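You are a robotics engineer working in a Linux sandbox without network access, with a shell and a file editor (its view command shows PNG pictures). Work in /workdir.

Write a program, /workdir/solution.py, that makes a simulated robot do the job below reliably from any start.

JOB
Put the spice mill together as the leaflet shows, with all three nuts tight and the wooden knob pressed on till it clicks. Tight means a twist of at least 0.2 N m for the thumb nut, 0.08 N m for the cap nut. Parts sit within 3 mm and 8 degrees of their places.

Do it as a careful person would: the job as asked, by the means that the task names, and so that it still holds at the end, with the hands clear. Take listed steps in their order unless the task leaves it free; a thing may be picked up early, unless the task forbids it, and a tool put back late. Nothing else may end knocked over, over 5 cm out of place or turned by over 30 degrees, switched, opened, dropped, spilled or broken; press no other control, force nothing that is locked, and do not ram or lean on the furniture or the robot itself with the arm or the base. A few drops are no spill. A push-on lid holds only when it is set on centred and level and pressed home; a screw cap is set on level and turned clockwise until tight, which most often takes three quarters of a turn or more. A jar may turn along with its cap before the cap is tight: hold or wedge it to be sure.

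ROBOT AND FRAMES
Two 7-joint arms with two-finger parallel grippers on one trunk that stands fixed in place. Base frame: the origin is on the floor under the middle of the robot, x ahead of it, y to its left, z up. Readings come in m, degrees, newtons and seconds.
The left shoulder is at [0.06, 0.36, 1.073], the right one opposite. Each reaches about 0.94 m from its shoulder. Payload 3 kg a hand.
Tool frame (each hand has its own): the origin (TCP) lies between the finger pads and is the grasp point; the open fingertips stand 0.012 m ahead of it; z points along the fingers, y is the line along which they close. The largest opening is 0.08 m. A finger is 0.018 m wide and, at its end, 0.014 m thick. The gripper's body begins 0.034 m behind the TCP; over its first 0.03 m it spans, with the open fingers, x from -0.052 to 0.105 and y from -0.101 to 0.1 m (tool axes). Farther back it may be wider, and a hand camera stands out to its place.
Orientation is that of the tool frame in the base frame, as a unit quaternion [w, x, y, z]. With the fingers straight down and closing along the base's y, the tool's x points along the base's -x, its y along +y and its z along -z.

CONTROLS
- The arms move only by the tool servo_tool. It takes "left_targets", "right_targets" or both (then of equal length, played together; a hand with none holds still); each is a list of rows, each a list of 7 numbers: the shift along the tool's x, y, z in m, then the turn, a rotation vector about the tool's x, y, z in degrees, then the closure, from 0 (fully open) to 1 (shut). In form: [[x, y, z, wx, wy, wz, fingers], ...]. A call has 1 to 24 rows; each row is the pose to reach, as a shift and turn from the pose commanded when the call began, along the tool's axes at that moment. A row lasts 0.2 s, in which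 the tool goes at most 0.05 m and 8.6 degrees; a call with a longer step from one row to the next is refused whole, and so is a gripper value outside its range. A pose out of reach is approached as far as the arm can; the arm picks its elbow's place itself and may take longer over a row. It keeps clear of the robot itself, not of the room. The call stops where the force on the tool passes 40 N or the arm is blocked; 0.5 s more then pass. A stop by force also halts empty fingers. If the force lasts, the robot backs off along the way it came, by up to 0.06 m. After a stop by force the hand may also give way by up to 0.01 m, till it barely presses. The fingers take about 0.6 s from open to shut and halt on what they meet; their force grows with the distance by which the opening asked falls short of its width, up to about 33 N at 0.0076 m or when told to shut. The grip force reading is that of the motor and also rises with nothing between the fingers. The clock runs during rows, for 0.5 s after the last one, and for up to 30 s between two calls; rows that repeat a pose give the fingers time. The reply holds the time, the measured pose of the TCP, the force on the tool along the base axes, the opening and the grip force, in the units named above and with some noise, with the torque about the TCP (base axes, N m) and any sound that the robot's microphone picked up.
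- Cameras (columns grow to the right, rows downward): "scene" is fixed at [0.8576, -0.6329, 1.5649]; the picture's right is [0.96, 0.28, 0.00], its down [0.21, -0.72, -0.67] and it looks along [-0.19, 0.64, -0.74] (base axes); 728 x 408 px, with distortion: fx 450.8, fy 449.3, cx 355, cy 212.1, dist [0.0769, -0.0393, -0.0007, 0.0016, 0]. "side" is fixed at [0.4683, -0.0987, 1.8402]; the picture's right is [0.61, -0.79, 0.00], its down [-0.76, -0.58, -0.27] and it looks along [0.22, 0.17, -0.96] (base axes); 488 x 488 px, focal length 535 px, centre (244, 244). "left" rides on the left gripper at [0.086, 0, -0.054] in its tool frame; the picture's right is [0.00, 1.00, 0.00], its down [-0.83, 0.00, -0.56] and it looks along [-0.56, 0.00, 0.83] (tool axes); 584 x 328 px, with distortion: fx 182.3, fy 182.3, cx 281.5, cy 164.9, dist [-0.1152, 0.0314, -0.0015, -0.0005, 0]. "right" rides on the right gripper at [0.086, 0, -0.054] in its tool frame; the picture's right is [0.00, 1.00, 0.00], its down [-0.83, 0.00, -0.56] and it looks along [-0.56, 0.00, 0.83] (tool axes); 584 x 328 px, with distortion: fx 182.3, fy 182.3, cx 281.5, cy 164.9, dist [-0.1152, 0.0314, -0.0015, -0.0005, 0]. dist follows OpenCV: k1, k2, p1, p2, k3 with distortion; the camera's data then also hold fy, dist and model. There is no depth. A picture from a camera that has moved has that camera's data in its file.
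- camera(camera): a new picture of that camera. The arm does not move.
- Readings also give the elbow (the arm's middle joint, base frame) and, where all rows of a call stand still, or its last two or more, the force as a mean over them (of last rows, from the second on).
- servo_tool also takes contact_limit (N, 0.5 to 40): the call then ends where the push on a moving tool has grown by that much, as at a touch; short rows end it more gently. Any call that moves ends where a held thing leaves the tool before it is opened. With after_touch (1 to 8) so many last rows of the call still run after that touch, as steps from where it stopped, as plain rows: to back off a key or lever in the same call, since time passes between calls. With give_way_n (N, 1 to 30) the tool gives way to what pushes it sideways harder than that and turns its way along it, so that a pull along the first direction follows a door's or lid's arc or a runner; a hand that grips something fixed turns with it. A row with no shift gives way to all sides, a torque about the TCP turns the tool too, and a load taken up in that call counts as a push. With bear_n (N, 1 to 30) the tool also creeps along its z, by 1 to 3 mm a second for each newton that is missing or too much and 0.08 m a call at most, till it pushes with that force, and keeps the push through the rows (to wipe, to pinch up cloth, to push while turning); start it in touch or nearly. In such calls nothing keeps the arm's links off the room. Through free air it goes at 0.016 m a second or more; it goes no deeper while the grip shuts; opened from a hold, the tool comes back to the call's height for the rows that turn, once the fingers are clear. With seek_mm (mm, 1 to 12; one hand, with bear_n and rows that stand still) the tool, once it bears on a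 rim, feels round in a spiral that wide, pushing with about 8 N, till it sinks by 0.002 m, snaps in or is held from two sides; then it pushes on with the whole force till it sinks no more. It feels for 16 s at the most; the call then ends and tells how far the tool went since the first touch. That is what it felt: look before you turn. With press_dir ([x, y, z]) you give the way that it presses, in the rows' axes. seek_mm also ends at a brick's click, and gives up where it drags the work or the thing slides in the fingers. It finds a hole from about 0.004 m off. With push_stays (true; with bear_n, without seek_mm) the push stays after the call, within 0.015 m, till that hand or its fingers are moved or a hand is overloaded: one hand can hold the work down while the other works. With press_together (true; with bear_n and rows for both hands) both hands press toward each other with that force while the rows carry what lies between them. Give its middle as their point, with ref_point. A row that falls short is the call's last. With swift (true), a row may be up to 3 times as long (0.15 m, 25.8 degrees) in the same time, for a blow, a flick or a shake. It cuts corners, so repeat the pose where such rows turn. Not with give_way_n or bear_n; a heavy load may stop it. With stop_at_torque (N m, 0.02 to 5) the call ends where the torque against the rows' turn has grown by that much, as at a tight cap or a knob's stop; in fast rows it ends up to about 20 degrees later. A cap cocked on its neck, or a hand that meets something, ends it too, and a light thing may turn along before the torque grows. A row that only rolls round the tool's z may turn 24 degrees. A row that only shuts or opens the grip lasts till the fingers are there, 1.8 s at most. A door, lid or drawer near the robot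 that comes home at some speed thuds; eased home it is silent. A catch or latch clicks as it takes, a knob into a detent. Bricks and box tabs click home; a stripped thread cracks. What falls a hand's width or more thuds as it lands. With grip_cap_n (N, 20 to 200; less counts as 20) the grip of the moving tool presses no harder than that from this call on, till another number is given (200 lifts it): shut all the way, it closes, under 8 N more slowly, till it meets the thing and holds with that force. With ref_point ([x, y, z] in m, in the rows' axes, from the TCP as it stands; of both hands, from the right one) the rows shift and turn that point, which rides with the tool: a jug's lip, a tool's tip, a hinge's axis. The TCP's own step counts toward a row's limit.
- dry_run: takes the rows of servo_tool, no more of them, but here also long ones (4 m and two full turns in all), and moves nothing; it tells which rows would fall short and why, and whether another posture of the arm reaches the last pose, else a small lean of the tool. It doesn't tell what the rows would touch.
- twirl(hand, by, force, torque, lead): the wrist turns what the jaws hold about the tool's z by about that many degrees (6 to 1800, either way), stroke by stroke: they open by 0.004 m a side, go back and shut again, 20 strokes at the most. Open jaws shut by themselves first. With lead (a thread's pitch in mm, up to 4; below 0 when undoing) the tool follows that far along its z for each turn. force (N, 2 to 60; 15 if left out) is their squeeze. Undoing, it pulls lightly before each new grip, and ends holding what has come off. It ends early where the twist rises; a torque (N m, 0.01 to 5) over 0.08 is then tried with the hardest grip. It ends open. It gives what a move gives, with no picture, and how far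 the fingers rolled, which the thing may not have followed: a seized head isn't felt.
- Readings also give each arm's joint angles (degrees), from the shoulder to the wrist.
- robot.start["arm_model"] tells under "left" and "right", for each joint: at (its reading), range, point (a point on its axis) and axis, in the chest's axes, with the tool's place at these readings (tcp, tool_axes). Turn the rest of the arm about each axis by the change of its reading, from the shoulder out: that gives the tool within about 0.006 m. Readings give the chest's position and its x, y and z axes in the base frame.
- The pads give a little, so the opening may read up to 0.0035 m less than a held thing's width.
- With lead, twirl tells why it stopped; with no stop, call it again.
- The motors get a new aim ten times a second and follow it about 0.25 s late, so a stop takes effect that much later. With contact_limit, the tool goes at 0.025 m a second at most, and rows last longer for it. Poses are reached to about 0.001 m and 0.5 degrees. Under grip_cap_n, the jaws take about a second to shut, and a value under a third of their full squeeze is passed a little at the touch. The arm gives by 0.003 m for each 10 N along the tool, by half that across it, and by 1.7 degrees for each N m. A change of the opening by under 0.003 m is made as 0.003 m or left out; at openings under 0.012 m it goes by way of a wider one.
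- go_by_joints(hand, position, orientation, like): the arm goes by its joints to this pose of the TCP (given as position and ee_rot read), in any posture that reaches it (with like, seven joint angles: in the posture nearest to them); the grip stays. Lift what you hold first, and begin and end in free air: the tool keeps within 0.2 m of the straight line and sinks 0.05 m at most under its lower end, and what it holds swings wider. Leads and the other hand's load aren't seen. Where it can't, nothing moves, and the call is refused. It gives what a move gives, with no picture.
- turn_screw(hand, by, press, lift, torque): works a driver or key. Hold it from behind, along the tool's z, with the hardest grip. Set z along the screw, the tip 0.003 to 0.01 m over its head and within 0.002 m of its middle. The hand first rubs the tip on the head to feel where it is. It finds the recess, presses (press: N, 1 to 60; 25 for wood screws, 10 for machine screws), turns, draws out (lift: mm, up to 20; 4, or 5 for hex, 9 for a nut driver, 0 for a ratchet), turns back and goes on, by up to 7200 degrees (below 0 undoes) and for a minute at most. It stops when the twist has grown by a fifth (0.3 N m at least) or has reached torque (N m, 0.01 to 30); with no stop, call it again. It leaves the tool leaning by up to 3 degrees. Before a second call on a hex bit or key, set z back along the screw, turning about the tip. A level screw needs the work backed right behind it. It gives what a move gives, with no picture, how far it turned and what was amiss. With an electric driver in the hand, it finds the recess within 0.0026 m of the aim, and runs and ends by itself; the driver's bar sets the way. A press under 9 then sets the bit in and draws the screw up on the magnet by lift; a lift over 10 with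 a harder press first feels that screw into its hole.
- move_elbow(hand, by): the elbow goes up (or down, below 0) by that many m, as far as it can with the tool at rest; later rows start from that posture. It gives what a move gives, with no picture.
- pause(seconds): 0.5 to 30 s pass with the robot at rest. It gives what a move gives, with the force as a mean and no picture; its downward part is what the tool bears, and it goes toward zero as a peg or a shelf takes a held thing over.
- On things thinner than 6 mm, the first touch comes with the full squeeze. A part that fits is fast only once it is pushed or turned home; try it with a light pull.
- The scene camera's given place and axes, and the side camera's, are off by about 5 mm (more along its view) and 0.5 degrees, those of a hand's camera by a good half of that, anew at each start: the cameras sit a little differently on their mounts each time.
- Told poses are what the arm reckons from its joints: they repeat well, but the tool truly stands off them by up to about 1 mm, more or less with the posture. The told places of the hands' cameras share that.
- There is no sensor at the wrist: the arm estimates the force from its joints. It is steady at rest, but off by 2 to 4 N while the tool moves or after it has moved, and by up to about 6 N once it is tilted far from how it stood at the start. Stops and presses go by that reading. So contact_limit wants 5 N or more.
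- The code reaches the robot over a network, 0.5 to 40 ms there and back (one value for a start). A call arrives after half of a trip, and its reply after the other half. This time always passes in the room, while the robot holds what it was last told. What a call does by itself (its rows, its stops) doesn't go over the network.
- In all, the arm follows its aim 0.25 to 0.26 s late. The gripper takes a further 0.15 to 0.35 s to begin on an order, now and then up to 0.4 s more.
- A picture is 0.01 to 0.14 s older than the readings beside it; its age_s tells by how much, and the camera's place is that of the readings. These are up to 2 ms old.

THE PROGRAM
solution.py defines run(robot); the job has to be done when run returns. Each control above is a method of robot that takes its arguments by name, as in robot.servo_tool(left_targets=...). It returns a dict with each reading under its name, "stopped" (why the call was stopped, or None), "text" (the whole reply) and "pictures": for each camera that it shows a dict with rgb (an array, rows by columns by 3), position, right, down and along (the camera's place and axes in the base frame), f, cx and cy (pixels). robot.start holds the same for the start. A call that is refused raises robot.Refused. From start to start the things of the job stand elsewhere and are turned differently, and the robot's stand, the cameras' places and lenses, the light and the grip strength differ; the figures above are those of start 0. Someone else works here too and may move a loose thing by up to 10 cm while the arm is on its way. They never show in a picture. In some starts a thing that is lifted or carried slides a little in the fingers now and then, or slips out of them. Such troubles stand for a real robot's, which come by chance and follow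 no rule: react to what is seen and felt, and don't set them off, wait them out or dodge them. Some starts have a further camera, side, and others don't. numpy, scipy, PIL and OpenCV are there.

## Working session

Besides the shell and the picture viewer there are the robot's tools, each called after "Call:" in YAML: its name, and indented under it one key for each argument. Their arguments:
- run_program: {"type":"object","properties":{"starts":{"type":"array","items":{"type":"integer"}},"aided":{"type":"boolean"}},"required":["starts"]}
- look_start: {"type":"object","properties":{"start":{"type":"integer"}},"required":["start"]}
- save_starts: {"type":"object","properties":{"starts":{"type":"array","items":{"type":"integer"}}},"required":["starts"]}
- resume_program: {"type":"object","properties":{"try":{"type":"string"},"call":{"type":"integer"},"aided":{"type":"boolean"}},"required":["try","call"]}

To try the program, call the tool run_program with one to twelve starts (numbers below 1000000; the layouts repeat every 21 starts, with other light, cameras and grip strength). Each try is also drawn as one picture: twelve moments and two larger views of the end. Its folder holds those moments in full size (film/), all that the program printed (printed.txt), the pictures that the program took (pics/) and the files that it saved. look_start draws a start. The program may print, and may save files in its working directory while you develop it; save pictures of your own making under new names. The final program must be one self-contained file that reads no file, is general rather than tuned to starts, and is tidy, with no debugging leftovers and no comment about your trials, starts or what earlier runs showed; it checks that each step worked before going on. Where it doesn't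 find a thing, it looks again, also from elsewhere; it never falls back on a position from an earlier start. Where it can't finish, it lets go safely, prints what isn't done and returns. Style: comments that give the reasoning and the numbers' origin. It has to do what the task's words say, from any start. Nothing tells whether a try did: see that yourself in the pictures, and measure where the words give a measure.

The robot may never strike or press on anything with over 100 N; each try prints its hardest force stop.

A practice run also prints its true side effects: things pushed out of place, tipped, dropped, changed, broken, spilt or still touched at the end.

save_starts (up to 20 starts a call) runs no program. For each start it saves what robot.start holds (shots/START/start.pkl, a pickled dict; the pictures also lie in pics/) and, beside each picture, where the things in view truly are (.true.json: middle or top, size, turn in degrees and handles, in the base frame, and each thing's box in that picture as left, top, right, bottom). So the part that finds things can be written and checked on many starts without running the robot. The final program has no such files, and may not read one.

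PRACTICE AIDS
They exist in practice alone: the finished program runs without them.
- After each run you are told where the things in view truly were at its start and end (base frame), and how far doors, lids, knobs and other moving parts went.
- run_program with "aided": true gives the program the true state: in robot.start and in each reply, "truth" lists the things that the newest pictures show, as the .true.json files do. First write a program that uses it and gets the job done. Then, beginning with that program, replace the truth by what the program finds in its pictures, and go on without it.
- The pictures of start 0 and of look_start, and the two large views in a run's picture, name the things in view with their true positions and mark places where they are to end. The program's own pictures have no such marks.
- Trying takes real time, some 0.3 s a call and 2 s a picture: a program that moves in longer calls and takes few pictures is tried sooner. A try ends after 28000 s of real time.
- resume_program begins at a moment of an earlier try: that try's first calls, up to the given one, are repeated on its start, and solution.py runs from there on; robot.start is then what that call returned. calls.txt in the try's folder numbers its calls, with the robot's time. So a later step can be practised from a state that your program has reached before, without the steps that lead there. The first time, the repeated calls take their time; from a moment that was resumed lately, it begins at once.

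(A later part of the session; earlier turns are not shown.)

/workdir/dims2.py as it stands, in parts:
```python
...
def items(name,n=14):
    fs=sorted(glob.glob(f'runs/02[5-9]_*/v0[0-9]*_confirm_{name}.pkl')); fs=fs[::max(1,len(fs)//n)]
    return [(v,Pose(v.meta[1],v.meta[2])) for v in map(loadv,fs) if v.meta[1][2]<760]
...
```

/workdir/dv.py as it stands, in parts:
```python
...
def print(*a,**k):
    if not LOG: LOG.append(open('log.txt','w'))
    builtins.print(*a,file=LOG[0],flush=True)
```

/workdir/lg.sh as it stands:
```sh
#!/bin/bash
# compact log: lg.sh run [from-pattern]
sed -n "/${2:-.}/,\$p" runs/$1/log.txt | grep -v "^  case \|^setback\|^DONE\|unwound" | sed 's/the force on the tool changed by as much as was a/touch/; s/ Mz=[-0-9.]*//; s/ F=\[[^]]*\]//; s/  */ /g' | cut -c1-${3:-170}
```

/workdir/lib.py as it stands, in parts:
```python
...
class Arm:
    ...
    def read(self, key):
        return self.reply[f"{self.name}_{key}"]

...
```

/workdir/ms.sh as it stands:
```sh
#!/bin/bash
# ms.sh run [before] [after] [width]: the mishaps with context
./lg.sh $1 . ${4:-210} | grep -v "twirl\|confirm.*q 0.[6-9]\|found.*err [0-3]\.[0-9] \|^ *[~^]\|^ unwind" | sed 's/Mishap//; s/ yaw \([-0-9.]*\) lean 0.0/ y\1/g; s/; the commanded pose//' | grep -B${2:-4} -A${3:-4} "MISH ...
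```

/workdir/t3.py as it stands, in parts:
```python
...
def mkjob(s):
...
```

Call:
run_program:
  starts: [45,47,49,52,54,55,56,57,59,60,61,62]
  aided: true

```text
start 45: the program ran to its end; ended at 626 s after 602 calls; force stops 0; side effects: none; picture: runs/034_start45/film.png
truly, at the start (base frame, m): mill case middle [0.743, 0.07, 0.82], turned -105.0 degrees; spice drawer middle [0.69, 0.24, 0.761], turned -88.0 degrees; mill shaft middle [0.858, 0.214, 0.813], turned -84.0 degrees; cone burr middle [0.739, 0.315, 0.752], turned -69.0 degrees; ring burr middle [0.621, 0.35, 0.75], turned -125.0 degrees; brass hopper middle [0.844, 0.392, 0.761], turned -109.0 degrees; iron bridge middle [0.881, -0.144, 0.745], turned -89.0 degrees; bronze bush middle [0.831, -0.064, 0.75], turned -103.0 degrees; spacer ring middle [0.782, -0.083, 0.746], turned -78.0 degrees; crank arm middle [0.684, -0.118, 0.753], turned -74.0 degrees; thumb nut middle [0.799, -0.246, 0.748], turned -104.0 degrees; thumb nut middle [0.741, -0.211, 0.748], turned -112.0 degrees; cap nut middle [0.783, -0.297, 0.751], turned -72.0 degrees; wooden knob middle [0.606, -0.109, 0.757], turned -52.0 degrees
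truly, at the end (base frame, m): mill case middle [0.743, 0.07, 0.82], turned -105.0 degrees; spice drawer middle [0.72, 0.077, 0.775], turned -105.0 degrees; mill shaft middle [0.743, 0.07, 0.866], turned -90.0 degrees; cone burr middle [0.743, 0.07, 0.836], turned -149.0 degrees; ring burr middle [0.743, 0.071, 0.834], turned 135.0 degrees; brass hopper middle [0.743, 0.07, 0.858], turned -133.0 degrees; iron bridge middle [0.881, -0.144, 0.745], turned -89.0 degrees; bronze bush middle [0.831, -0.064, 0.75], turned -103.0 degrees; spacer ring middle [0.629, 0.179, 0.746], turned -119.0 degrees; crank arm middle [0.684, -0.118, 0.753], turned -74.0 degrees; thumb nut middle [0.799, -0.246, 0.748], turned -104.0 degrees; thumb nut middle [0.741, -0.211, 0.748], turned -112.0 degrees; cap nut middle [0.783, -0.297, 0.751], turned -72.0 degrees; wooden knob middle [0.606, -0.109, 0.757], turned -52.0 degrees; star knob middle [0.67, 0.695, 0.751], turned -90.0 degrees
not done: mount the bridge; mount the bush; mount the thumb nut; mount the second thumb nut; tighten the second thumb nut; tighten the thumb nut; mount the spacer; mount the crank; mount the cap nut; tighten the cap nut; turn the crank along the bridge; set the knob on; press the knob home; check th | mishaps 8

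start 47: the program ran to its end; ended at 411 s after 422 calls; force stops 0; side effects: none; picture: runs/034_start47/film.png
truly, at the start (base frame, m): mill case middle [0.753, 0.057, 0.82], turned -62.0 degrees; spice drawer middle [0.71, 0.221, 0.761], turned -78.0 degrees; mill shaft middle [0.82, 0.206, 0.813], turned -84.0 degrees; cone burr middle [0.786, 0.339, 0.752], turned -98.0 degrees; ring burr middle [0.687, 0.362, 0.75], turned -66.0 degrees; brass hopper middle [0.923, 0.3, 0.761], turned -82.0 degrees; iron bridge middle [0.824, -0.135, 0.745], turned -97.0 degrees; bronze bush middle [0.698, -0.092, 0.75], turned -70.0 degrees; spacer ring middle [0.761, -0.154, 0.746], turned -90.0 degrees; crank arm middle [0.593, -0.068, 0.753], turned -84.0 degrees; thumb nut middle [0.725, -0.216, 0.748], turned -115.0 degrees; thumb nut middle [0.779, -0.279, 0.748], turned -67.0 degrees; cap nut middle [0.727, -0.298, 0.751], turned -105.0 degrees; wooden knob middle [0.661, -0.181, 0.757], turned -62.0 degrees; shaft holder middle [0.82, 0.206, 0.753], turned -84.0 degrees
truly, at the end (base frame, m): mill case middle [0.753, 0.057, 0.82], turned -62.0 degrees; spice drawer middle [0.71, 0.221, 0.761], turned -78.0 degrees; mill shaft middle [0.82, 0.206, 0.813], turned -84.0 degrees; cone burr middle [0.786, 0.339, 0.752], turned -98.0 degrees; ring burr middle [0.687, 0.362, 0.75], turned -66.0 degrees; brass hopper middle [0.923, 0.3, 0.761], turned -82.0 degrees; iron bridge middle [0.824, -0.135, 0.745], turned -97.0 degrees; bronze bush middle [0.698, -0.092, 0.75], turned -70.0 degrees; spacer ring middle [0.761, -0.154, 0.746], turned -90.0 degrees; crank arm middle [0.593, -0.068, 0.753], turned -84.0 degrees; thumb nut middle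 [0.725, -0.216, 0.748], turned -115.0 degrees; thumb nut middle [0.779, -0.279, 0.748], turned -67.0 degrees; cap nut middle [0.727, -0.298, 0.751], turned -105.0 degrees; wooden knob middle [0.661, -0.181, 0.757], turned -62.0 degrees; star knob middle [0.67, 0.695, 0.751], turned -90.0 degrees
not done: bring the case within reach; slide the drawer in; push the drawer home; mount the shaft; mount the cone; mount the ring; mount the hopper; mount the bridge; mount the bush; mount the thumb nut; mount the second thumb nut; tighten the second thumb nut; tighten the thumb nut; mount the space | mishaps 8

start 49: the program ran to its end; ended at 1713 s after 936 calls; force stops 0; side effects: none; picture: runs/034_start49/film.png
truly, at the start (base frame, m): mill case middle [0.804, 0.091, 0.82], turned -88.0 degrees; spice drawer middle [0.648, 0.158, 0.761], turned -100.0 degrees; mill shaft middle [0.811, 0.232, 0.813], turned -64.0 degrees; cone burr middle [0.741, 0.319, 0.752], turned -102.0 degrees; ring burr middle [0.689, 0.374, 0.75], turned -90.0 degrees; brass hopper middle [0.841, 0.363, 0.761], turned -89.0 degrees; iron bridge middle [0.848, -0.106, 0.745], turned -94.0 degrees; bronze bush middle [0.784, -0.06, 0.75], turned -78.0 degrees; spacer ring middle [0.686, -0.107, 0.746], turned -117.0 degrees; crank arm middle [0.622, -0.004, 0.753], turned -70.0 degrees; thumb nut middle [0.789, -0.205, 0.748], turned -108.0 degrees; thumb nut middle [0.825, -0.329, 0.748], turned -62.0 degrees; cap nut middle [0.777, -0.273, 0.751], turned -110.0 degrees; wooden knob middle [0.677, -0.219, 0.757], turned -120.0 degrees; shaft holder middle [0.811, 0.232, 0.753], turned -64.0 degrees
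truly, at the end (base frame, m): mill case middle [0.788, 0.095, 0.82], turned -90.0 degrees; spice drawer middle [0.764, 0.094, 0.775], turned -90.0 degrees; mill shaft middle [0.788, 0.095, 0.866], turned -31.0 degrees; cone burr middle [0.788, 0.095, 0.836], turned -158.0 degrees; ring burr middle [0.788, 0.095, 0.834], turned -149.0 degrees; brass hopper middle [0.788, 0.094, 0.858], turned -107.0 degrees; iron bridge middle [0.788, 0.095, 0.885], turned -90.0 degrees; bronze bush middle [0.788, 0.095, 0.89], turned -74.0 degrees; spacer ring middle [0.788, 0.095, 0.906], turned -74.0 degrees; crank arm middle [0.787, 0.053, 0.924], turned -91.0 degrees; thumb nut middle [0.788, 0.045, 0.897], turned -101.0 degrees; thumb nut middle [0.788, 0.145, 0.897], turned -62.0 degrees; cap nut middle [0.788, 0.094, 0.933], turned -47.0 degrees; wooden knob middle [0.786, 0.009, 0.937], turned -88.0 degrees; star knob middle [0.67, 0.695, 0.751], turned -90.0 degrees; shaft holder middle [0.811, 0.232, 0.753], turned -64.0 degrees
the spice mill is put together | mishaps 3

start 52: the program ran to its end; ended at 1480 s after 695 calls; force stops 0; side effects: none; picture: runs/034_start52/film.png
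truly, at the start (base frame, m): mill case middle [0.785, 0.053, 0.82], turned -77.0 degrees; spice drawer middle [0.68, 0.251, 0.761], turned -87.0 degrees; mill shaft middle [0.83, 0.245, 0.813], turned -105.0 degrees; cone burr middle [0.753, 0.379, 0.752], turned -83.0 degrees; ring burr middle [0.621, 0.374, 0.75], turned -68.0 degrees; brass hopper middle [0.856, 0.352, 0.761], turned -80.0 degrees; iron bridge middle [0.832, -0.15, 0.745], turned -91.0 degrees; bronze bush middle [0.703, -0.092, 0.75], turned -118.0 degrees; spacer ring middle [0.751, -0.121, 0.746], turned -106.0 degrees; crank arm middle [0.6, -0.024, 0.753], turned -91.0 degrees; thumb nut middle [0.775, -0.237, 0.748], turned -105.0 degrees; thumb nut middle [0.649, -0.297, 0.748], turned -107.0 degrees; cap nut middle [0.72, -0.285, 0.751], turned -81.0 degrees; wooden knob middle [0.721, -0.178, 0.757], turned -96.0 degrees; shaft holder middle [0.83, 0.245, 0.753], turned -105.0 degrees
truly, at the end (base frame, m): mill case middle [0.763, 0.059, 0.82], turned -78.0 degrees; spice drawer middle [0.74, 0.053, 0.775], turned -78.0 degrees; mill shaft middle [0.763, 0.059, 0.866], turned -80.0 degrees; cone burr middle [0.763, 0.059, 0.836], turned -80.0 degrees; ring burr middle [0.763, 0.058, 0.834], turned -138.0 degrees; brass hopper middle [0.763, 0.058, 0.858], turned -86.0 degrees; iron bridge middle [0.763, 0.059, 0.885], turned -78.0 degrees; bronze bush middle [0.763, 0.059, 0.89], turned -91.0 degrees; spacer ring middle [0.763, 0.059, 0.906], turned -102.0 degrees; crank arm middle [0.771, 0.018, 0.924], turned -80.0 degrees; thumb nut middle [0.773, 0.01, 0.897], turned -110.0 degrees; thumb nut middle [0.752, 0.107, 0.897], turned -89.0 degrees; cap nut middle [0.764, 0.059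, 0.933], turned 4.0 degrees; wooden knob middle [0.779, -0.025, 0.937], turned -92.0 degrees; star knob middle [0.67, 0.695, 0.751], turned -90.0 degrees; shaft holder middle [0.83, 0.245, 0.753], turned -105.0 degrees
the spice mill is put together | mishaps 0

start 54: the program ran to its end; ended at 1380 s after 1271 calls; force stops 0; side effects: none; picture: runs/034_start54/film.png
truly, at the start (base frame, m): mill case middle [0.758, 0.096, 0.82], turned -81.0 degrees; spice drawer middle [0.68, 0.249, 0.761], turned -93.0 degrees; mill shaft middle [0.807, 0.235, 0.813], turned -112.0 degrees; cone burr middle [0.754, 0.332, 0.752], turned -117.0 degrees; ring burr middle [0.688, 0.324, 0.75], turned -88.0 degrees; brass hopper middle [0.837, 0.358, 0.761], turned -87.0 degrees; iron bridge middle [0.829, -0.134, 0.745], turned -96.0 degrees; bronze bush middle [0.874, -0.036, 0.75], turned -125.0 degrees; spacer ring middle [0.707, -0.038, 0.746], turned -114.0 degrees; crank arm middle [0.613, -0.043, 0.753], turned -80.0 degrees; thumb nut middle [0.716, -0.226, 0.748], turned -71.0 degrees; thumb nut middle [0.798, -0.294, 0.748], turned -125.0 degrees; cap nut middle [0.782, -0.239, 0.751], turned -59.0 degrees; wooden knob middle [0.627, -0.163, 0.757], turned -73.0 degrees
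truly, at the end (base frame, m): mill case middle [0.758, 0.096, 0.82], turned -81.0 degrees; spice drawer middle [0.735, 0.092, 0.775], turned -81.0 degrees; mill shaft middle [0.784, 0.219, 0.771], turned -58.0 degrees; cone burr middle [0.754, 0.332, 0.752], turned -117.0 degrees; ring burr middle [0.688, 0.324, 0.75], turned -88.0 degrees; brass hopper middle [0.837, 0.358, 0.761], turned -87.0 degrees; iron bridge middle [0.829, -0.134, 0.745], turned -96.0 degrees; bronze bush middle [0.874, -0.036, 0.75], turned -125.0 degrees; spacer ring middle [0.707, -0.038, 0.746], turned -114.0 degrees; crank arm middle [0.613, -0.043, 0.753], turned -80.0 degrees; thumb nut middle [0.716, -0.226, 0.748], turned -71.0 degrees; thumb nut middle [0.798, -0.294, 0.748], turned -125.0 degrees; cap nut middle [0.782, -0.239, 0.751], turned -59.0 degrees; wooden knob middle [0.627, -0.163, 0.757], turned -73.0 degrees; shaft holder middle [0.777, 0.223, 0.753], turned -116.0 degrees; star knob middle [0.67, 0.695, 0.751], turned -90.0 degrees
not done: mount the shaft; mount the cone; mount the ring; mount the hopper; mount the bridge; mount the bush; mount the thumb nut; mount the second thumb nut; tighten the second thumb nut; tighten the thumb nut; mount the spacer; mount the crank; mount the cap nut; tighten the cap nut; turn the cra | mishaps 9

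start 55: the program ran to its end; ended at 1653 s after 868 calls; force stops 0; side effects: none; picture: runs/034_start55/film.png
truly, at the start (base frame, m): mill case middle [0.792, 0.06, 0.82], turned -117.0 degrees; spice drawer middle [0.623, 0.253, 0.761], turned -78.0 degrees; mill shaft middle [0.834, 0.25, 0.813], turned -109.0 degrees; cone burr middle [0.815, 0.323, 0.752], turned -103.0 degrees; ring burr middle [0.669, 0.393, 0.75], turned -118.0 degrees; brass hopper middle [0.777, 0.404, 0.761], turned -88.0 degrees; iron bridge middle [0.855, -0.119, 0.745], turned -75.0 degrees; bronze bush middle [0.749, -0.092, 0.75], turned -60.0 degrees; spacer ring middle [0.795, -0.157, 0.746], turned -93.0 degrees; crank arm middle [0.631, 0.009, 0.753], turned -100.0 degrees; thumb nut middle [0.762, -0.226, 0.748], turned -96.0 degrees; thumb nut middle [0.687, -0.315, 0.748], turned -75.0 degrees; cap nut middle [0.83, -0.295, 0.751], turned -127.0 degrees; wooden knob middle [0.675, -0.23, 0.757], turned -111.0 degrees; shaft holder middle [0.834, 0.25, 0.753], turned -109.0 degrees
truly, at the end (base frame, m): mill case middle [0.788, 0.059, 0.82], turned -118.0 degrees; spice drawer middle [0.767, 0.07, 0.775], turned -118.0 degrees; mill shaft middle [0.788, 0.06, 0.866], turned -118.0 degrees; cone burr middle [0.788, 0.06, 0.836], turned -58.0 degrees; ring burr middle [0.787, 0.059, 0.834], turned 122.0 degrees; brass hopper middle [0.787, 0.058, 0.858], turned -137.0 degrees; iron bridge middle [0.788, 0.059, 0.885], turned 62.0 degrees; bronze bush middle [0.788, 0.06, 0.89], turned -84.0 degrees; spacer ring middle [0.788, 0.06, 0.906], turned -84.0 degrees; crank arm middle [0.768, 0.024, 0.924], turned -119.0 degrees; thumb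 nut middle [0.764, 0.015, 0.897], turned -86.0 degrees; thumb nut middle [0.811, 0.103, 0.897], turned -37.0 degrees; cap nut middle [0.788, 0.06, 0.933], turned -76.0 degrees; wooden knob middle [0.747, -0.015, 0.937], turned -101.0 degrees; star knob middle [0.67, 0.695, 0.751], turned -90.0 degrees; shaft holder middle [0.834, 0.25, 0.753], turned -109.0 degrees
the spice mill is put together | mishaps 2

start 56: the program ran to its end; ended at 1616 s after 1133 calls; force stops 0; side effects: none; picture: runs/034_start56/film.png
truly, at the start (base frame, m): mill case middle [0.737, 0.049, 0.82], turned -94.0 degrees; spice drawer middle [0.649, 0.275, 0.761], turned -75.0 degrees; mill shaft middle [0.784, 0.215, 0.813], turned -117.0 degrees; cone burr middle [0.771, 0.29, 0.752], turned -62.0 degrees; ring burr middle [0.699, 0.356, 0.75], turned -88.0 degrees; brass hopper middle [0.901, 0.356, 0.761], turned -54.0 degrees; iron bridge middle [0.844, -0.168, 0.745], turned -91.0 degrees; bronze bush middle [0.649, -0.062, 0.75], turned -101.0 degrees; spacer ring middle [0.781, -0.177, 0.746], turned -73.0 degrees; crank arm middle [0.671, -0.155, 0.753], turned -86.0 degrees; thumb nut middle [0.798, -0.233, 0.748], turned -93.0 degrees; thumb nut middle [0.811, -0.324, 0.748], turned -107.0 degrees; cap nut middle [0.932, -0.226, 0.751], turned -60.0 degrees; wooden knob middle [0.741, -0.301, 0.757], turned -78.0 degrees; shaft holder middle [0.784, 0.215, 0.753], turned -117.0 degrees
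truly, at the end (base frame, m): mill case middle [0.737, 0.05, 0.82], turned -94.0 degrees; spice drawer middle [0.714, 0.051, 0.775], turned -94.0 degrees; mill shaft middle [0.737, 0.049, 0.866], turned -143.0 degrees; cone burr middle [0.737, 0.05, 0.836], turned 41.0 degrees; brass hopper middle [0.738, 0.049, 0.858], turned -98.0 degrees; iron bridge middle [0.737, 0.05, 0.885], turned -93.0 degrees; bronze bush middle [0.737, 0.05, 0.89], turned -95.0 degrees; spacer ring middle [0.737, 0.05, 0.906], turned -56.0 degrees; crank arm middle [0.743, 0.007, 0.921], turned -84.0 degrees; thumb nut middle [0.74, 0.099, 0.897], turned -91.0 degrees; thumb nut middle [0.734, 0.0, 0.897], turned -103.0 degrees; cap nut middle [0.932, -0.226, 0.751], turned -60.0 degrees; wooden knob middle [0.741, -0.301, 0.757], turned -78.0 degrees; star knob middle [0.67, 0.695, 0.751], turned -90.0 degrees; shaft holder middle [0.784, 0.215, 0.753], turned -117.0 degrees
not done: mount the cap nut; tighten the cap nut; turn the crank along the bridge; set the knob on; press the knob home; check the crank's turn | mishaps 11

start 57: the program ran to its end; ended at 1719 s after 905 calls; force stops 0; side effects: none; picture: runs/034_start57/film.png
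truly, at the start (base frame, m): mill case middle [0.779, 0.08, 0.82], turned -55.0 degrees; spice drawer middle [0.62, 0.243, 0.761], turned -86.0 degrees; mill shaft middle [0.841, 0.246, 0.813], turned -104.0 degrees; cone burr middle [0.751, 0.344, 0.752], turned -90.0 degrees; ring burr middle [0.682, 0.351, 0.75], turned -86.0 degrees; brass hopper middle [0.924, 0.368, 0.761], turned -78.0 degrees; iron bridge middle [0.817, -0.114, 0.745], turned -96.0 degrees; bronze bush middle [0.763, -0.107, 0.75], turned -67.0 degrees; spacer ring middle [0.682, -0.069, 0.746], turned -56.0 degrees; crank arm middle [0.585, -0.013, 0.753], turned -86.0 degrees; thumb nut middle [0.751, -0.245, 0.748], turned -104.0 degrees; thumb nut middle [0.751, -0.331, 0.748], turned -93.0 degrees; cap nut middle [0.802, -0.219, 0.751], turned -55.0 degrees; wooden knob middle [0.601, -0.118, 0.757], turned -97.0 degrees; shaft holder middle [0.841, 0.246, 0.753], turned -104.0 degrees
truly, at the end (base frame, m): mill case middle [0.756, 0.088, 0.82], turned -56.0 degrees; spice drawer middle [0.736, 0.075, 0.775], turned -56.0 degrees; mill shaft middle [0.756, 0.088, 0.866], turned -57.0 degrees; cone burr middle [0.756, 0.088, 0.836], turned -117.0 degrees; ring burr middle [0.755, 0.088, 0.834], turned -116.0 degrees; brass hopper middle [0.755, 0.089, 0.858], turned -85.0 degrees; iron bridge middle [0.756, 0.088, 0.885], turned 124.0 degrees; bronze bush middle [0.756, 0.088, 0.89], turned -39.0 degrees; spacer ring middle [0.756, 0.089, 0.906], turned -19.0 degrees; crank arm middle [0.779, 0.054, 0.924], turned -57.0 degrees; thumb nut middle [0.784, 0.046, 0.897], turned -53.0 degrees; thumb nut middle [0.728, 0.129, 0.897], turned -74.0 degrees; cap nut middle [0.756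, 0.089, 0.933], turned 34.0 degrees; wooden knob middle [0.802, 0.017, 0.937], turned -73.0 degrees; star knob middle [0.67, 0.695, 0.751], turned -90.0 degrees; shaft holder middle [0.841, 0.246, 0.753], turned -104.0 degrees
the spice mill is put together | mishaps 2

start 59: the program ran to its end; ended at 1509 s after 729 calls; force stops 0; side effects: none; picture: runs/034_start59/film.png
truly, at the start (base frame, m): mill case middle [0.792, 0.078, 0.82], turned -104.0 degrees; spice drawer middle [0.641, 0.258, 0.761], turned -80.0 degrees; mill shaft middle [0.829, 0.225, 0.813], turned -86.0 degrees; cone burr middle [0.787, 0.316, 0.752], turned -101.0 degrees; ring burr middle [0.753, 0.401, 0.75], turned -71.0 degrees; brass hopper middle [0.895, 0.376, 0.761], turned -109.0 degrees; iron bridge middle [0.84, -0.125, 0.745], turned -92.0 degrees; bronze bush middle [0.747, -0.098, 0.75], turned -76.0 degrees; spacer ring middle [0.725, -0.169, 0.746], turned -82.0 degrees; crank arm middle [0.623, -0.084, 0.753], turned -61.0 degrees; thumb nut middle [0.807, -0.237, 0.748], turned -79.0 degrees; thumb nut middle [0.748, -0.224, 0.748], turned -68.0 degrees; cap nut middle [0.753, -0.302, 0.751], turned -110.0 degrees; wooden knob middle [0.596, -0.185, 0.757], turned -55.0 degrees; shaft holder middle [0.829, 0.225, 0.753], turned -86.0 degrees
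truly, at the end (base frame, m): mill case middle [0.792, 0.078, 0.82], turned -104.0 degrees; spice drawer middle [0.769, 0.083, 0.775], turned -104.0 degrees; mill shaft middle [0.792, 0.078, 0.866], turned -106.0 degrees; cone burr middle [0.792, 0.078, 0.836], turned -107.0 degrees; ring burr middle [0.792, 0.078, 0.834], turned -164.0 degrees; brass hopper middle [0.791, 0.078, 0.858], turned -130.0 degrees; iron bridge middle [0.793, 0.078, 0.885], turned -104.0 degrees; bronze bush middle [0.792, 0.078, 0.89], turned -59.0 degrees; spacer ring middle [0.793, 0.079, 0.906], turned -37.0 degrees; crank arm middle [0.781, 0.039, 0.924], turned -106.0 degrees; thumb nut middle [0.804, 0.126, 0.897], turned -34.0 degrees; thumb nut middle [0.78, 0.029, 0.897], turned -63.0 degrees; cap nut middle [0.793, 0.079, 0.933], turned -55.0 degrees; wooden knob middle [0.77, -0.003, 0.937], turned -50.0 degrees; star knob middle [0.67, 0.695, 0.751], turned -90.0 degrees
the spice mill is put together | mishaps 1

start 60: the program ran to its end; ended at 1643 s after 777 calls; force stops 0; side effects: none; picture: runs/034_start60/film.png
truly, at the start (base frame, m): mill case middle [0.796, 0.084, 0.82], turned -96.0 degrees; spice drawer middle [0.642, 0.16, 0.761], turned -117.0 degrees; mill shaft middle [0.815, 0.225, 0.813], turned -124.0 degrees; cone burr middle [0.799, 0.363, 0.752], turned -84.0 degrees; ring burr middle [0.723, 0.395, 0.75], turned -65.0 degrees; brass hopper middle [0.929, 0.363, 0.761], turned -74.0 degrees; iron bridge middle [0.851, -0.103, 0.745], turned -91.0 degrees; bronze bush middle [0.654, 0.055, 0.75], turned -124.0 degrees; spacer ring middle [0.769, -0.085, 0.746], turned -54.0 degrees; crank arm middle [0.601, -0.086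, 0.753], turned -85.0 degrees; thumb nut middle [0.716, -0.273, 0.748], turned -69.0 degrees; thumb nut middle [0.7, -0.329, 0.748], turned -86.0 degrees; cap nut middle [0.778, -0.215, 0.751], turned -91.0 degrees; wooden knob middle [0.612, -0.209, 0.757], turned -127.0 degrees; shaft holder middle [0.815, 0.225, 0.753], turned -124.0 degrees
truly, at the end (base frame, m): mill case middle [0.786, 0.087, 0.82], turned -95.0 degrees; spice drawer middle [0.763, 0.089, 0.775], turned -95.0 degrees; mill shaft middle [0.787, 0.087, 0.866], turned -157.0 degrees; cone burr middle [0.787, 0.087, 0.836], turned -97.0 degrees; ring burr middle [0.786, 0.088, 0.834], turned -155.0 degrees; brass hopper middle [0.786, 0.087, 0.858], turned -97.0 degrees; iron bridge middle [0.787, 0.087, 0.885], turned 85.0 degrees; bronze bush middle [0.787, 0.087, 0.89], turned -142.0 degrees; spacer ring middle [0.787, 0.087, 0.906], turned -37.0 degrees; crank arm middle [0.782, 0.045, 0.924], turned -97.0 degrees; thumb nut middle [0.781, 0.037, 0.897], turned -58.0 degrees; thumb nut middle [0.79, 0.137, 0.897], turned -57.0 degrees; cap nut middle [0.787, 0.087, 0.933], turned -46.0 degrees; wooden knob middle [0.776, 0.002, 0.937], turned -121.0 degrees; star knob middle [0.67, 0.695, 0.751], turned -90.0 degrees; shaft holder middle [0.815, 0.225, 0.753], turned -124.0 degrees
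the spice mill is put together | mishaps 1

start 61: the program ran to its end; ended at 1616 s after 783 calls; force stops 0; side effects: none; picture: runs/034_start61/film.png
truly, at the start (base frame, m): mill case middle [0.793, 0.077, 0.82], turned -60.0 degrees; spice drawer middle [0.705, 0.232, 0.761], turned -89.0 degrees; mill shaft middle [0.83, 0.222, 0.813], turned -88.0 degrees; cone burr middle [0.793, 0.285, 0.752], turned -82.0 degrees; ring burr middle [0.691, 0.317, 0.75], turned -123.0 degrees; brass hopper middle [0.939, 0.329, 0.761], turned -64.0 degrees; iron bridge middle [0.83, -0.116, 0.745], turned -97.0 degrees; bronze bush middle [0.732, -0.053, 0.75], turned -96.0 degrees; spacer ring middle [0.762, -0.181, 0.746], turned -89.0 degrees; crank arm middle [0.643, -0.096, 0.753], turned -84.0 degrees; thumb nut middle [0.713, -0.108, 0.748], turned -84.0 degrees; thumb nut middle [0.765, -0.266, 0.748], turned -62.0 degrees; cap nut middle [0.78, -0.317, 0.751], turned -113.0 degrees; wooden knob middle [0.591, -0.236, 0.757], turned -66.0 degrees; shaft holder middle [0.83, 0.222, 0.753], turned -88.0 degrees
truly, at the end (base frame, m): mill case middle [0.762, 0.087, 0.82], turned -60.0 degrees; spice drawer middle [0.741, 0.076, 0.775], turned -60.0 degrees; mill shaft middle [0.762, 0.088, 0.866], turned -122.0 degrees; cone burr middle [0.762, 0.088, 0.836], turned -2.0 degrees; ring burr middle [0.761, 0.087, 0.834], turned -120.0 degrees; brass hopper middle [0.762, 0.087, 0.858], turned -54.0 degrees; iron bridge middle [0.762, 0.088, 0.885], turned -60.0 degrees; bronze bush middle [0.762, 0.088, 0.89], turned -73.0 degrees; spacer ring middle [0.762, 0.088, 0.906], turned -47.0 degrees; crank arm middle [0.782, 0.051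, 0.924], turned -62.0 degrees; thumb nut middle [0.786, 0.044, 0.897], turned -97.0 degrees; thumb nut middle [0.737, 0.131, 0.897], turned -36.0 degrees; cap nut middle [0.762, 0.088, 0.933], turned -85.0 degrees; wooden knob middle [0.802, 0.013, 0.937], turned -78.0 degrees; star knob middle [0.67, 0.695, 0.751], turned -90.0 degrees
the spice mill is put together | mishaps 1

start 62: the program ran to its end; ended at 1592 s after 799 calls; force stops 0; side effects: none; picture: runs/034_start62/film.png
truly, at the start (base frame, m): mill case middle [0.774, 0.083, 0.82], turned -100.0 degrees; spice drawer middle [0.637, 0.235, 0.761], turned -104.0 degrees; mill shaft middle [0.776, 0.254, 0.813], turned -82.0 degrees; cone burr middle [0.85, 0.28, 0.752], turned -76.0 degrees; ring burr middle [0.637, 0.381, 0.75], turned -102.0 degrees; brass hopper middle [0.938, 0.359, 0.761], turned -109.0 degrees; iron bridge middle [0.831, -0.149, 0.745], turned -70.0 degrees; bronze bush middle [0.695, -0.104, 0.75], turned -118.0 degrees; spacer ring middle [0.74, -0.167, 0.746], turned -52.0 degrees; crank arm middle [0.631, -0.001, 0.753], turned -122.0 degrees; thumb nut middle [0.71, -0.229, 0.748], turned -86.0 degrees; thumb nut middle [0.766, -0.282, 0.748], turned -99.0 degrees; cap nut middle [0.906, -0.214, 0.751], turned -59.0 degrees; wooden knob middle [0.631, -0.136, 0.757], turned -79.0 degrees; shaft holder middle [0.776, 0.254, 0.753], turned -82.0 degrees
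truly, at the end (base frame, m): mill case middle [0.774, 0.084, 0.82], turned -100.0 degrees; spice drawer middle [0.75, 0.089, 0.775], turned -100.0 degrees; mill shaft middle [0.774, 0.084, 0.866], turned -101.0 degrees; cone burr middle [0.774, 0.085, 0.836], turned -40.0 degrees; ring burr middle [0.773, 0.084, 0.834], turned -160.0 degrees; brass hopper middle [0.773, 0.083, 0.858], turned -128.0 degrees; iron bridge middle [0.773, 0.084, 0.885], turned 79.0 degrees; bronze bush middle [0.774, 0.084, 0.89], turned -116.0 degrees; spacer ring middle [0.774, 0.083, 0.906], turned -26.0 degrees; crank arm middle [0.766, 0.042, 0.924], turned -101.0 degrees; thumb nut middle [0.765, 0.035, 0.897], turned -90.0 degrees; thumb nut middle [0.782, 0.134, 0.897], turned -46.0 degrees; cap nut middle [0.774, 0.084, 0.933], turned -39.0 degrees; wooden knob middle [0.758, -0.001, 0.937], turned -71.0 degrees; shaft holder middle [0.776, 0.253, 0.753], turned -82.0 degrees; star knob middle [0.67, 0.695, 0.751], turned -90.0 degrees
the spice mill is put together | mishaps 2
```

```bash
cd /workdir; ./ms.sh 034_start45 8 3 | head -50; echo ======; ./lg.sh 034_start47 . 170 | head -40
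```

```text
 #76 sight hopper moved [0.3 1.1 0. ] 0.0 q 0.62 | slid [-0.8 2.3 2.6] q 0.80 w=4.1
 insert t=303 p=[719.5 101.2 875.2] w=4.1 g=32.8 hopper -0.45 [0. 0. 0.] 0
 #80 inspect hopper high 0.9 lean 0 q 0.93
 truth hopper [743. 70. 837.] tilt 0 | in case [ 0. 0. 97.] -28
plan bridge at [ 880.4 -143.8 740. ] y91.5: None
plan spacer at [781.8 -82.9 740. ] y0.0: right cost 1.9 tilt 25->25 wind 50->10 goal [630. 180. 740.] y-40.0 t=309
 grasped t=328 p=[782.1 -83. 757.1] w=26.8 g=32.8 27.8
 rake t=316 p=[ 611.8 428.8 1090.4] w=10.3 g=0.1 50 inf
MISHAP ('the bridge is out of reach') ['t=342 p=[629.5 179.5 806. ] w=32.8 g=0.1 ']
#90 survey t=377 cpu=59 {}
plan bridge at [ 880. -143.7 740. ] y91.4: None
 rake t=377 p=[779.4 450.6 976.1] w=79.9 g=0.1 50 inf
MISHAP ('the bridge is out of reach') ['t=377 p=[779.4 450.6 976.1] w=79.9 g=0.1 ']
#104 survey t=418 cpu=63 {}
plan bridge at [ 880.4 -143.7 740. ] y91.5: None
 rake t=418 p=[780. 360. 975.5] w=79.9 g=0.1 50 inf
MISHAP ('the bridge is out of reach') ['t=418 p=[780. 360. 975.5] w=79.9 g=0.1 ']
#118 survey t=458 cpu=67 {}
plan bridge at [ 880.3 -143.8 740. ] y91.5: None
 rake t=458 p=[780.5 404.6 975.9] w=79.9 g=0.1 50 inf
MISHAP ('the bridge is out of reach') ['t=458 p=[780.5 404.6 975.9] w=79.9 g=0.1 ']
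#132 survey t=498 cpu=71 {}
plan bridge at [ 880.5 -143.7 740. ] y91.3: None
 rake t=498 p=[779.6 450.9 976.1] w=79.9 g=0.0 50 inf
MISHAP ('the bridge is out of reach') ['t=498 p=[779.6 450.9 976.1] w=79.9 g=0.0 ']
#146 survey t=537 cpu=74 {}
plan bridge at [ 880.3 -144. 740. ] y91.5: None
 rake t=537 p=[780.2 359. 974.5] w=79.9 g=0.1 50 inf
MISHAP ('the bridge is out of reach') ['t=537 p=[780.2 359. 974.5] w=79.9 g=0.1 ']
#160 survey t=578 cpu=77 {}
plan bridge at [ 880.4 -143.8 740. ] y91.5: None
 rake t=578 p=[779.3 404.5 974.6] w=79.9 g=0.1 50 inf
MISHAP ('the bridge is out of reach') ['t=578 p=[779.3 404.5 974.6] w=79.9 g=0.1 ']
#174 survey t=616 cpu=81 {}
plan bridge at [ 880.3 -143.6 740. ] y91.3: None
 rake t=616 p=[779.4 450.2 976. ] w=79.9 g=0.0 50 inf
MISHAP ('the bridge is out of reach') ['t=616 p=[779.4 450.2 976. ] w=79.9 g=0.0 ']
not done: mount the bridge; mount the bush; mount the thumb nut; mount the second thumb nut; tighten the second thumb nut; tighten the thumb nut; mount the spacer; mount the crank; mount the cap nut; tighten th
======
#1 survey t=40 cpu=1 {}
 found case 0.73 [753.6 57.2 740. ] yaw 118.1 lean 0.0[err 0.6 -180d tilt 0]
mount left [-1.4 -0.44 1.98] [-0.23 -0.21 -0.24] [753.5 56.5 740. ] yaw -61.7 lean 0.0 0.9
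mount right [-1.38 1.31 -1.05] [0.08 0.49 0.1 ] [753. 56.5 740. ] yaw -61.8 lean 0.0 0.9
 found hopper 0.69 [923.1 300.7 740. ] yaw 0.0 lean 0.0[err 0.7 0d tilt 0]
 found holder 0.88 [819.6 205.6 740. ] yaw 5.8 lean 0.0[err 0.6 -0d tilt 0]
 found shaft 0.72 [819.6 205.4 747. ] yaw 5.8 lean 0.0[err 0.7 0d tilt 0]
 found drawer 0.75 [682.2 215.1 740. ] yaw -78.2 lean 0.0[err 0.4 -0d tilt 0]
 found bridge 0.85 [ 823.6 -136. 740. ] yaw 82.8 lean 0.0[err 1.1 -0d tilt 0]
 found crank 0.78 [588. -26.8 740. ] yaw -83.9 lean 0.0[err 0.8 0d tilt 0]
 found spacer 0.91 [ 760.9 -154.2 740. ] yaw 0.0 lean 0.0[err 0.2 0d tilt 0]
 found ring 0.70 [687. 362.2 740. ] yaw -4.9 lean 0.0[err 0.2 1d tilt 0]
 found bush 0.74 [698.3 -92.9 740. ] yaw 0.0 lean 0.0[err 0.9 0d tilt 0]
 found thumb nut 0.79 [ 779.2 -279.6 740. ] yaw 0.0 lean 0.0[err 0.7 0d tilt 0]
 found second thumb nut 0.73 [ 724.7 -216.6 740. ] yaw 0.0 lean 0.0[err 0.6 0d tilt 0]
 found knob 0.85 [ 660.8 -181.9 740. ] yaw 0.0 lean 0.0[err 0.9 0d tilt 0]
 found cap nut 0.90 [ 726.6 -298.3 740. ] yaw 0.0 lean 0.0[err 0.5 0d tilt 0]
 found cone 0.82 [786.4 339.2 740. ] yaw 35.0 lean 0.0[err 0.4 13d tilt 0]
plan crank at [588. -26.8 740. ] yaw -83.9 lean 0.0: None
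MISHAP Mishap('the crank could not be moved') ['t=95 p=[725.5 40.2 960.2] w=80.0 g=0.0 ']
#21 survey t=151 cpu=43 {}
 found case 0.81 [753.3 56.5 740. ] yaw -61.7 lean 0.0[err 0.6 0d tilt 0]
 found hopper 0.72 [923.3 300.8 740. ] yaw 0.0 lean 0.0[err 0.9 0d tilt 0]
 found holder 0.94 [819.7 205.9 740. ] yaw 6.0 lean 0.0[err 0.3 -0d tilt 0]
 found shaft 0.78 [819.9 205.5 747. ] yaw 5.8 lean 0.0[err 0.5 0d tilt 0]
 found drawer 0.75 [681.9 214.8 740. ] yaw -78.1 lean 0.0[err 0.8 -0d tilt 0]
 found bridge 0.87 [ 823.8 -136. 740. ] yaw 82.7 lean 0.0[err 1.1 -0d tilt 0]
 found crank 0.77 [587.9 -26.5 740. ] yaw -84.0 lean 0.0[err 0.8 -0d tilt 0]
 found spacer 0.92 [ 760.9 -154.1 740. ] yaw 0.0 lean 0.0[err 0.2 0d tilt 0]
 found ring 0.68 [687.1 362.4 740. ] yaw -4.4 lean 0.0[err 0.4 2d tilt 0]
 found bush 0.82 [698.1 -92.5 740. ] yaw 0.0 lean 0.0[err 0.5 0d tilt 0]
 found thumb nut 0.82 [ 779.3 -280. 740. ] yaw 0.0 lean 0.0[err 1.1 0d tilt 0]
 found second thumb nut 0.80 [ 724.8 -216.3 740. ] yaw 0.0 lean 0.0[err 0.3 0d tilt 0]
 found knob 0.85 [ 660.9 -181.7 740. ] yaw 0.0 lean 0.0[err 0.7 0d tilt 0]
 found cap nut 0.90 [ 726.7 -298.4 740. ] yaw 0.0 lean 0.0[err 0.5 0d tilt 0]
 found cone 0.80 [786.7 339.8 740. ] yaw 46.4 lean 0.0[err 1.1 24d tilt 0]
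plan crank at [587.9 -26.5 740. ] yaw -84.0 lean 0.0: None
MISHAP Mishap('the crank could not be moved') ['t=151 p=[780.3 450.1 975.1] w=80.0 g=0.1 ']
#39 survey t=193 cpu=48 {}
 found case 0.81 [753.2 56.5 740. ] yaw -61.8 lean 0.0[err 0.5 0d tilt 0]
```

```bash
cd /workdir; ./lg.sh 034_start54 "plan shaft" 200 | grep -v "found.*err [0-3]\.[0-9] " | head -70; echo ======; ./lg.sh 034_start56 "mount the crank" 170 | grep -v "found.*err [0-3]\.[0-9] " | head -14
```

```text
plan shaft at [807.3 235.1 747. ] yaw 67.7 lean 0.0: left cost 0.8 tilt 35->35 wind 28->19 goal [758.7 95.3 800.5] yaw 58.7 lean 0.0 t=345
 unwind t=349 p=[ 611.2 429.9 1089.9] w=25.8 g=0.1 [76.9, 22.6, -92.2, 114.0, 24.5, 68.8, -135.1]
 #92 confirm shaft moved [-0.8 0.1] 0.0 lean 0 q 0.77
 #93 confirm shaft moved [ 0.5 -0.2] 0.0 lean 0 q 0.85
 #94 confirm shaft moved [-0. -0.2] 0.0 lean 0 q 0.83
 grasped t=367 p=[806.5 235.2 847. ] w=9.0 g=26.8 9.4
 #96 sight shaft moved [2.9 1.6 0. ] 0.0 q 0.71 | slid [ 1.5 1.1 -9.1] q 0.79 w=8.7
 shaft yaw 2.53 0.6
 insert t=380 p=[754.6 94.9 918. ] w=8.7 g=26.6 touch shaft 17.49 [0. 0. 0.] 0
 insert t=385 p=[755.9 95.2 918. ] w=8.7 g=26.7 touch shaft 17.49 [0.78 0.45 0. ] 0
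 insert t=391 p=[754.7 95.3 917.8] w=8.7 g=27.1 touch shaft 17.29 [0. 0.9 0. ] 0
 insert t=396 p=[754.3 94.4 917.6] w=9.0 g=27.1 touch shaft 17.09 [-0.78 0.45 0. ] 0
 insert t=400 p=[754.5 94.1 917.4] w=9.0 g=26.6 touch shaft 16.89 [-0.78 -0.45 0. ] 0
 insert t=405 p=[755.7 93.8 917.5] w=9.0 g=27.2 touch shaft 16.99 [-0. -0.9 0. ] 0
 insert t=408 p=[755.8 93.7 917.3] w=9.0 g=27.1 touch shaft 16.79 [ 0.78 -0.45 0. ] 0
 insert t=413 p=[756.5 95.5 917.3] w=9.0 g=27.3 touch shaft 16.79 [1.56 0.9 0. ] 0
 insert t=418 p=[756. 95.3 917.1] w=9.0 g=26.9 touch shaft 16.59 [0.9 1.56 0. ] 0
 insert t=424 p=[755.7 96.6 917.1] w=9.0 g=27.2 touch shaft 16.59 [0. 1.8 0. ] 0
 insert t=429 p=[754.4 96.2 917.1] w=9.0 g=26.6 touch shaft 16.59 [-0.9 1.56 0. ] 0
 insert t=434 p=[753.5 95.2 917. ] w=9.0 g=27.2 touch shaft 16.49 [-1.56 0.9 0. ] 0
 insert t=439 p=[753.3 94.4 916.9] w=9.0 g=27.1 touch shaft 16.39 [-1.8 0. 0. ] 0
 insert t=444 p=[753.6 93.1 916.9] w=9.0 g=26.5 touch shaft 16.39 [-1.56 -0.9 0. ] 0
 insert t=449 p=[754.5 92.9 916.9] w=9.0 g=26.9 touch shaft 16.39 [-0.9 -1.56 0. ] 0
 insert t=454 p=[754.9 92.5 917. ] w=9.0 g=26.7 touch shaft 16.49 [-0. -1.8 0. ] 0
 insert t=458 p=[756. 92.5 916.8] w=9.0 g=27.3 touch shaft 16.29 [ 0.9 -1.56 0. ] 0
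 insert t=463 p=[756.6 94. 916.8] w=9.0 g=27.1 touch shaft 16.29 [ 1.56 -0.9 0. ] 0
 insert t=468 p=[757.3 94.6 916.8] w=9.0 g=27.2 touch shaft 16.29 [ 1.8 -0. 0. ] 0
 insert t=474 p=[757.6 96.5 916.4] w=9.0 g=27.1 touch shaft 15.89 [2.34 1.35 0. ] 0
 insert t=477 p=[755.9 96.4 916.5] w=9.0 g=26.8 touch shaft 15.99 [1.74 2.07 0. ] 0
 insert t=482 p=[755.4 96.7 916.4] w=9.0 g=26.7 touch shaft 15.89 [0.92 2.54 0. ] 0
 insert t=488 p=[754.1 97. 916.5] w=9.0 g=27.0 touch shaft 15.99 [0. 2.7 0. ] 0
 insert t=492 p=[754.4 97.1 916.4] w=9.0 g=27.0 touch shaft 15.89 [-0.92 2.54 0. ] 0
 insert t=497 p=[753.5 96.3 916.3] w=9.0 g=27.0 touch shaft 15.79 [-1.74 2.07 0. ] 0
 insert t=503 p=[752.8 95.5 916.3] w=9.0 g=27.1 touch shaft 15.79 [-2.34 1.35 0. ] 0
 insert t=508 p=[752.6 94.9 916.3] w=9.0 g=26.8 touch shaft 15.79 [-2.66 0.47 0. ] 0
 insert t=512 p=[753.2 92.5 919.3] w=9.0 g=26.8 touch shaft 18.79 [-2.66 -0.47 0. ] 0
 insert t=518 p=[753.5 93.3 916.2] w=9.0 g=26.6 touch shaft 15.69 [-2.34 -1.35 0. ] 0
 insert t=523 p=[753.4 92.5 916.6] w=9.0 g=26.8 touch shaft 16.09 [-1.74 -2.07 0. ] 0
 insert t=527 p=[754.1 92.6 916.1] w=9.0 g=27.2 touch shaft 15.59 [-0.92 -2.54 0. ] 0
 insert t=532 p=[755.2 92.1 916.2] w=9.0 g=27.0 touch shaft 15.69 [-0. -2.7 0. ] 0
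 insert t=537 p=[756.1 92.2 916.3] w=9.0 g=26.4 touch shaft 15.79 [ 0.92 -2.54 0. ] 0
 insert t=542 p=[756.3 92.3 916.3] w=9.0 g=26.9 touch shaft 15.79 [ 1.74 -2.07 0. ] 0
 insert t=546 p=[758. 93.3 916.3] w=9.0 g=27.5 touch shaft 15.79 [ 2.34 -1.35 0. ] 0
 insert t=550 p=[757.7 94.1 916.1] w=9.0 g=26.6 touch shaft 15.59 [ 2.66 -0.47 0. ] 0
 insert t=555 p=[757.4 95.3 916.1] w=9.0 g=27.9 touch shaft 15.59 [2.66 0.47 0. ] 0
MISHAP Mishap('the shaft does not go onto its place') ['t=556 p=[757.3 95.6 917.8] w=9.0 g=27.5 ']
 truth shaft [758. 96. 802.] tilt 0 | in case [ 0. 0. 62.] -49
 insert t=564 p=[805.7 233.6 878. ] w=9.0 g=26.6 touch shaft 30.99 [0. 0. 0.] 0
 insert t=569 p=[805.3 233.1 878. ] w=9.0 g=26.7 touch shaft 30.99 [0.78 0.45 0. ] 0
 insert t=573 p=[804.6 234.1 879.1] w=9.0 g=27.0 touch shaft 32.09 [0. 0.9 0. ] 0
 insert t=578 p=[803.5 232.3 879. ] w=9.0 g=27.1 touch shaft 31.99 [-0.78 0.45 0. ] 0
 insert t=584 p=[803.8 232. 878.8] w=9.0 g=27.1 touch shaft 31.79 [-0.78 -0.45 0. ] 0
 insert t=589 p=[804.4 231.3 879. ] w=9.0 g=26.9 touch shaft 31.99 [-0. -0.9 0. ] 0
 insert t=594 p=[804.3 231.7 878.8] w=9.0 g=26.7 touch shaft 31.79 [ 0.78 -0.45 0. ] 0
 insert t=599 p=[806. 233.4 878.7] w=9.0 g=27.0 touch shaft 31.69 [1.56 0.9 0. ] 0
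 insert t=604 p=[804.6 234.1 878.7] w=9.0 g=27.7 touch shaft 31.69 [0.9 1.56 0. ] 0
 insert t=609 p=[804.7 233.7 878.8] w=9.0 g=27.2 touch shaft 31.79 [0. 1.8 0. ] 0
 insert t=613 p=[803.3 234.4 878.5] w=9.0 g=26.1 touch shaft 31.49 [-0.9 1.56 0. ] 0
 insert t=618 p=[802.6 233.7 878.7] w=9.0 g=26.3 touch shaft 31.69 [-1.56 0.9 0. ] 0
 insert t=622 p=[802.9 232.6 878.7] w=9.0 g=26.9 touch shaft 31.69 [-1.8 0. 0. ] 0
 insert t=626 p=[802.7 232.1 878.6] w=9.0 g=27.0 touch shaft 31.59 [-1.56 -0.9 0. ] 0
 insert t=631 p=[803.7 230.8 878.5] w=9.0 g=27.1 touch shaft 31.49 [-0.9 -1.56 0. ] 0
 insert t=636 p=[803.9 231.6 878.3] w=9.0 g=27.6 touch shaft 31.29 [-0. -1.8 0. ] 0
 insert t=641 p=[805.4 231.4 878.4] w=9.0 g=27.2 touch shaft 31.39 [ 0.9 -1.56 0. ] 0
 insert t=646 p=[805.7 231.8 878.3] w=9.0 g=27.1 touch shaft 31.29 [ 1.56 -0.9 0. ] 0
 insert t=651 p=[805.9 231.7 877.8] w=9.0 g=26.8 touch shaft 30.79 [ 1.8 -0. 0. ] 0
 insert t=656 p=[807. 233.4 878. ] w=9.0 g=27.2 touch shaft 30.99 [2.34 1.35 0. ] 0
 insert t=662 p=[805.9 233.9 877.7] w=9.0 g=26.6 touch shaft 30.69 [1.74 2.07 0. ] 0
 insert t=667 p=[805.3 236.1 877.6] w=9.0 g=27.1 touch shaft 30.59 [0.92 2.54 0. ] 0
 insert t=672 p=[805.1 235.1 877. ] w=9.0 g=26.8 touch shaft 29.99 [0. 2.7 0. ] 0
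======
 truth crank [738.6 48.8 899. ] tilt 10 | in case [ 1.1 1.7 159. ] 10
plan cap nut at [ 931.4 -225.2 740. ] yaw 0.0 lean 0.0: None
MISHAP Mishap('no hand can get at the cap nut') ['t=1334 p=[612.7 48. 980.3] w=28.8 g=0.0 ']
#260 survey t=1374 cpu=120 {'crank': (739, 49, 899, 10)}
plan cap nut at [ 931.6 -224.7 740. ] yaw 0.0 lean 0.0: None
MISHAP Mishap('no hand can get at the cap nut') ['t=1374 p=[780.2 449.5 974.3] w=79.6 g=0.1 ']
#267 survey t=1413 cpu=121 {'crank': (739, 49, 899, 10)}
plan cap nut at [ 931.3 -225.1 740. ] yaw 0.0 lean 0.0: None
MISHAP Mishap('no hand can get at the cap nut') ['t=1413 p=[780.6 359.2 975.2] w=79.6 g=0.0 ']
#274 survey t=1452 cpu=123 {'crank': (739, 49, 899, 10)}
plan cap nut at [ 931.4 -224.7 740. ] yaw 0.0 lean 0.0: None
MISHAP Mishap('no hand can get at the cap nut') ['t=1452 p=[780.7 406. 975.2] w=79.6 g=0.0 ']
#281 survey t=1490 cpu=125 {'crank': (739, 49, 899, 10)}
plan cap nut at [ 931.5 -224.6 740. ] yaw 0.0 lean 0.0: None
```

```bash
cd /workdir; cat > t10.py <<'E'
__name__='x'; exec(open('t3.py').read())
for s in (3,5,14,20,0,21,42):
    job,T=mkjob(s); print(s,{k:v.p[:2].round().astype(int).tolist() for k,v in T.items()})
E
python3 t10.py; ls shots
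```

```text
3 {'case': [743, 70], 'drawer': [662, 239], 'shaft': [858, 214], 'cone': [739, 315], 'ring': [621, 350], 'hopper': [844, 392], 'bridge': [881, -144], 'bush': [831, -64], 'spacer': [782, -83], 'crank': [672, -78], 'thumb nut': [799, -246], 'second thumb nut': [741, -211], 'cap nut': [783, -297], 'knob': [606, -109]}
5 {'case': [753, 57], 'drawer': [683, 215], 'shaft': [820, 206], 'cone': [786, 339], 'ring': [687, 362], 'hopper': [923, 300], 'bridge': [824, -135], 'bush': [698, -92], 'spacer': [761, -154], 'crank': [589, -26], 'thumb nut': [725, -216], 'second thumb nut': [779, -279], 'cap nut': [727, -298], 'knob': [661, -181], 'holder': [820, 206]}
14 {'case': [737, 49], 'drawer': [622, 268], 'shaft': [784, 215], 'cone': [771, 290], 'ring': [699, 356], 'hopper': [901, 356], 'bridge': [844, -168], 'bush': [649, -62], 'spacer': [781, -177], 'crank': [668, -113], 'thumb nut': [798, -233], 'second thumb nut': [811, -324], 'cap nut': [932, -226], 'knob': [741, -301], 'holder': [784, 215]}
20 {'case': [774, 83], 'drawer': [610, 242], 'shaft': [776, 254], 'cone': [850, 280], 'ring': [637, 381], 'hopper': [938, 359], 'bridge': [831, -149], 'bush': [695, -104], 'spacer': [740, -167], 'crank': [653, 35], 'thumb nut': [710, -229], 'second thumb nut': [766, -282], 'cap nut': [906, -214], 'knob': [631, -136], 'holder': [776, 254]}
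0 {'case': [765, 87], 'drawer': [628, 230], 'shaft': [779, 236], 'cone': [688, 297], 'ring': [688, 372], 'hopper': [918, 339], 'bridge': [839, -101], 'bush': [666, -91], 'spacer': [760, -121], 'crank': [630, 38], 'thumb nut': [715, -176], 'second thumb nut': [772, -304], 'cap nut': [745, -240], 'knob': [597, -163], 'holder': [779, 236]}
21 {'case': [765, 87], 'drawer': [628, 230], 'shaft': [779, 236], 'cone': [688, 297], 'ring': [688, 372], 'hopper': [918, 339], 'bridge': [839, -101], 'bush': [666, -91], 'spacer': [760, -121], 'crank': [630, 38], 'thumb nut': [715, -176], 'second thumb nut': [772, -304], 'cap nut': [745, -240], 'knob': [597, -163], 'holder': [779, 236]}
42 {'case': [765, 87], 'drawer': [628, 230], 'shaft': [779, 236], 'cone': [688, 297], 'ring': [688, 372], 'hopper': [918, 339], 'bridge': [839, -101], 'bush': [666, -91], 'spacer': [760, -121], 'crank': [630, 38], 'thumb nut': [715, -176], 'second thumb nut': [772, -304], 'cap nut': [745, -240], 'knob': [597, -163], 'holder': [779, 236]}
0
1
10
11
12
13
14
15
16
17
18
19
2
20
21
22
23
3
4
42
5
6
7
8
9
```

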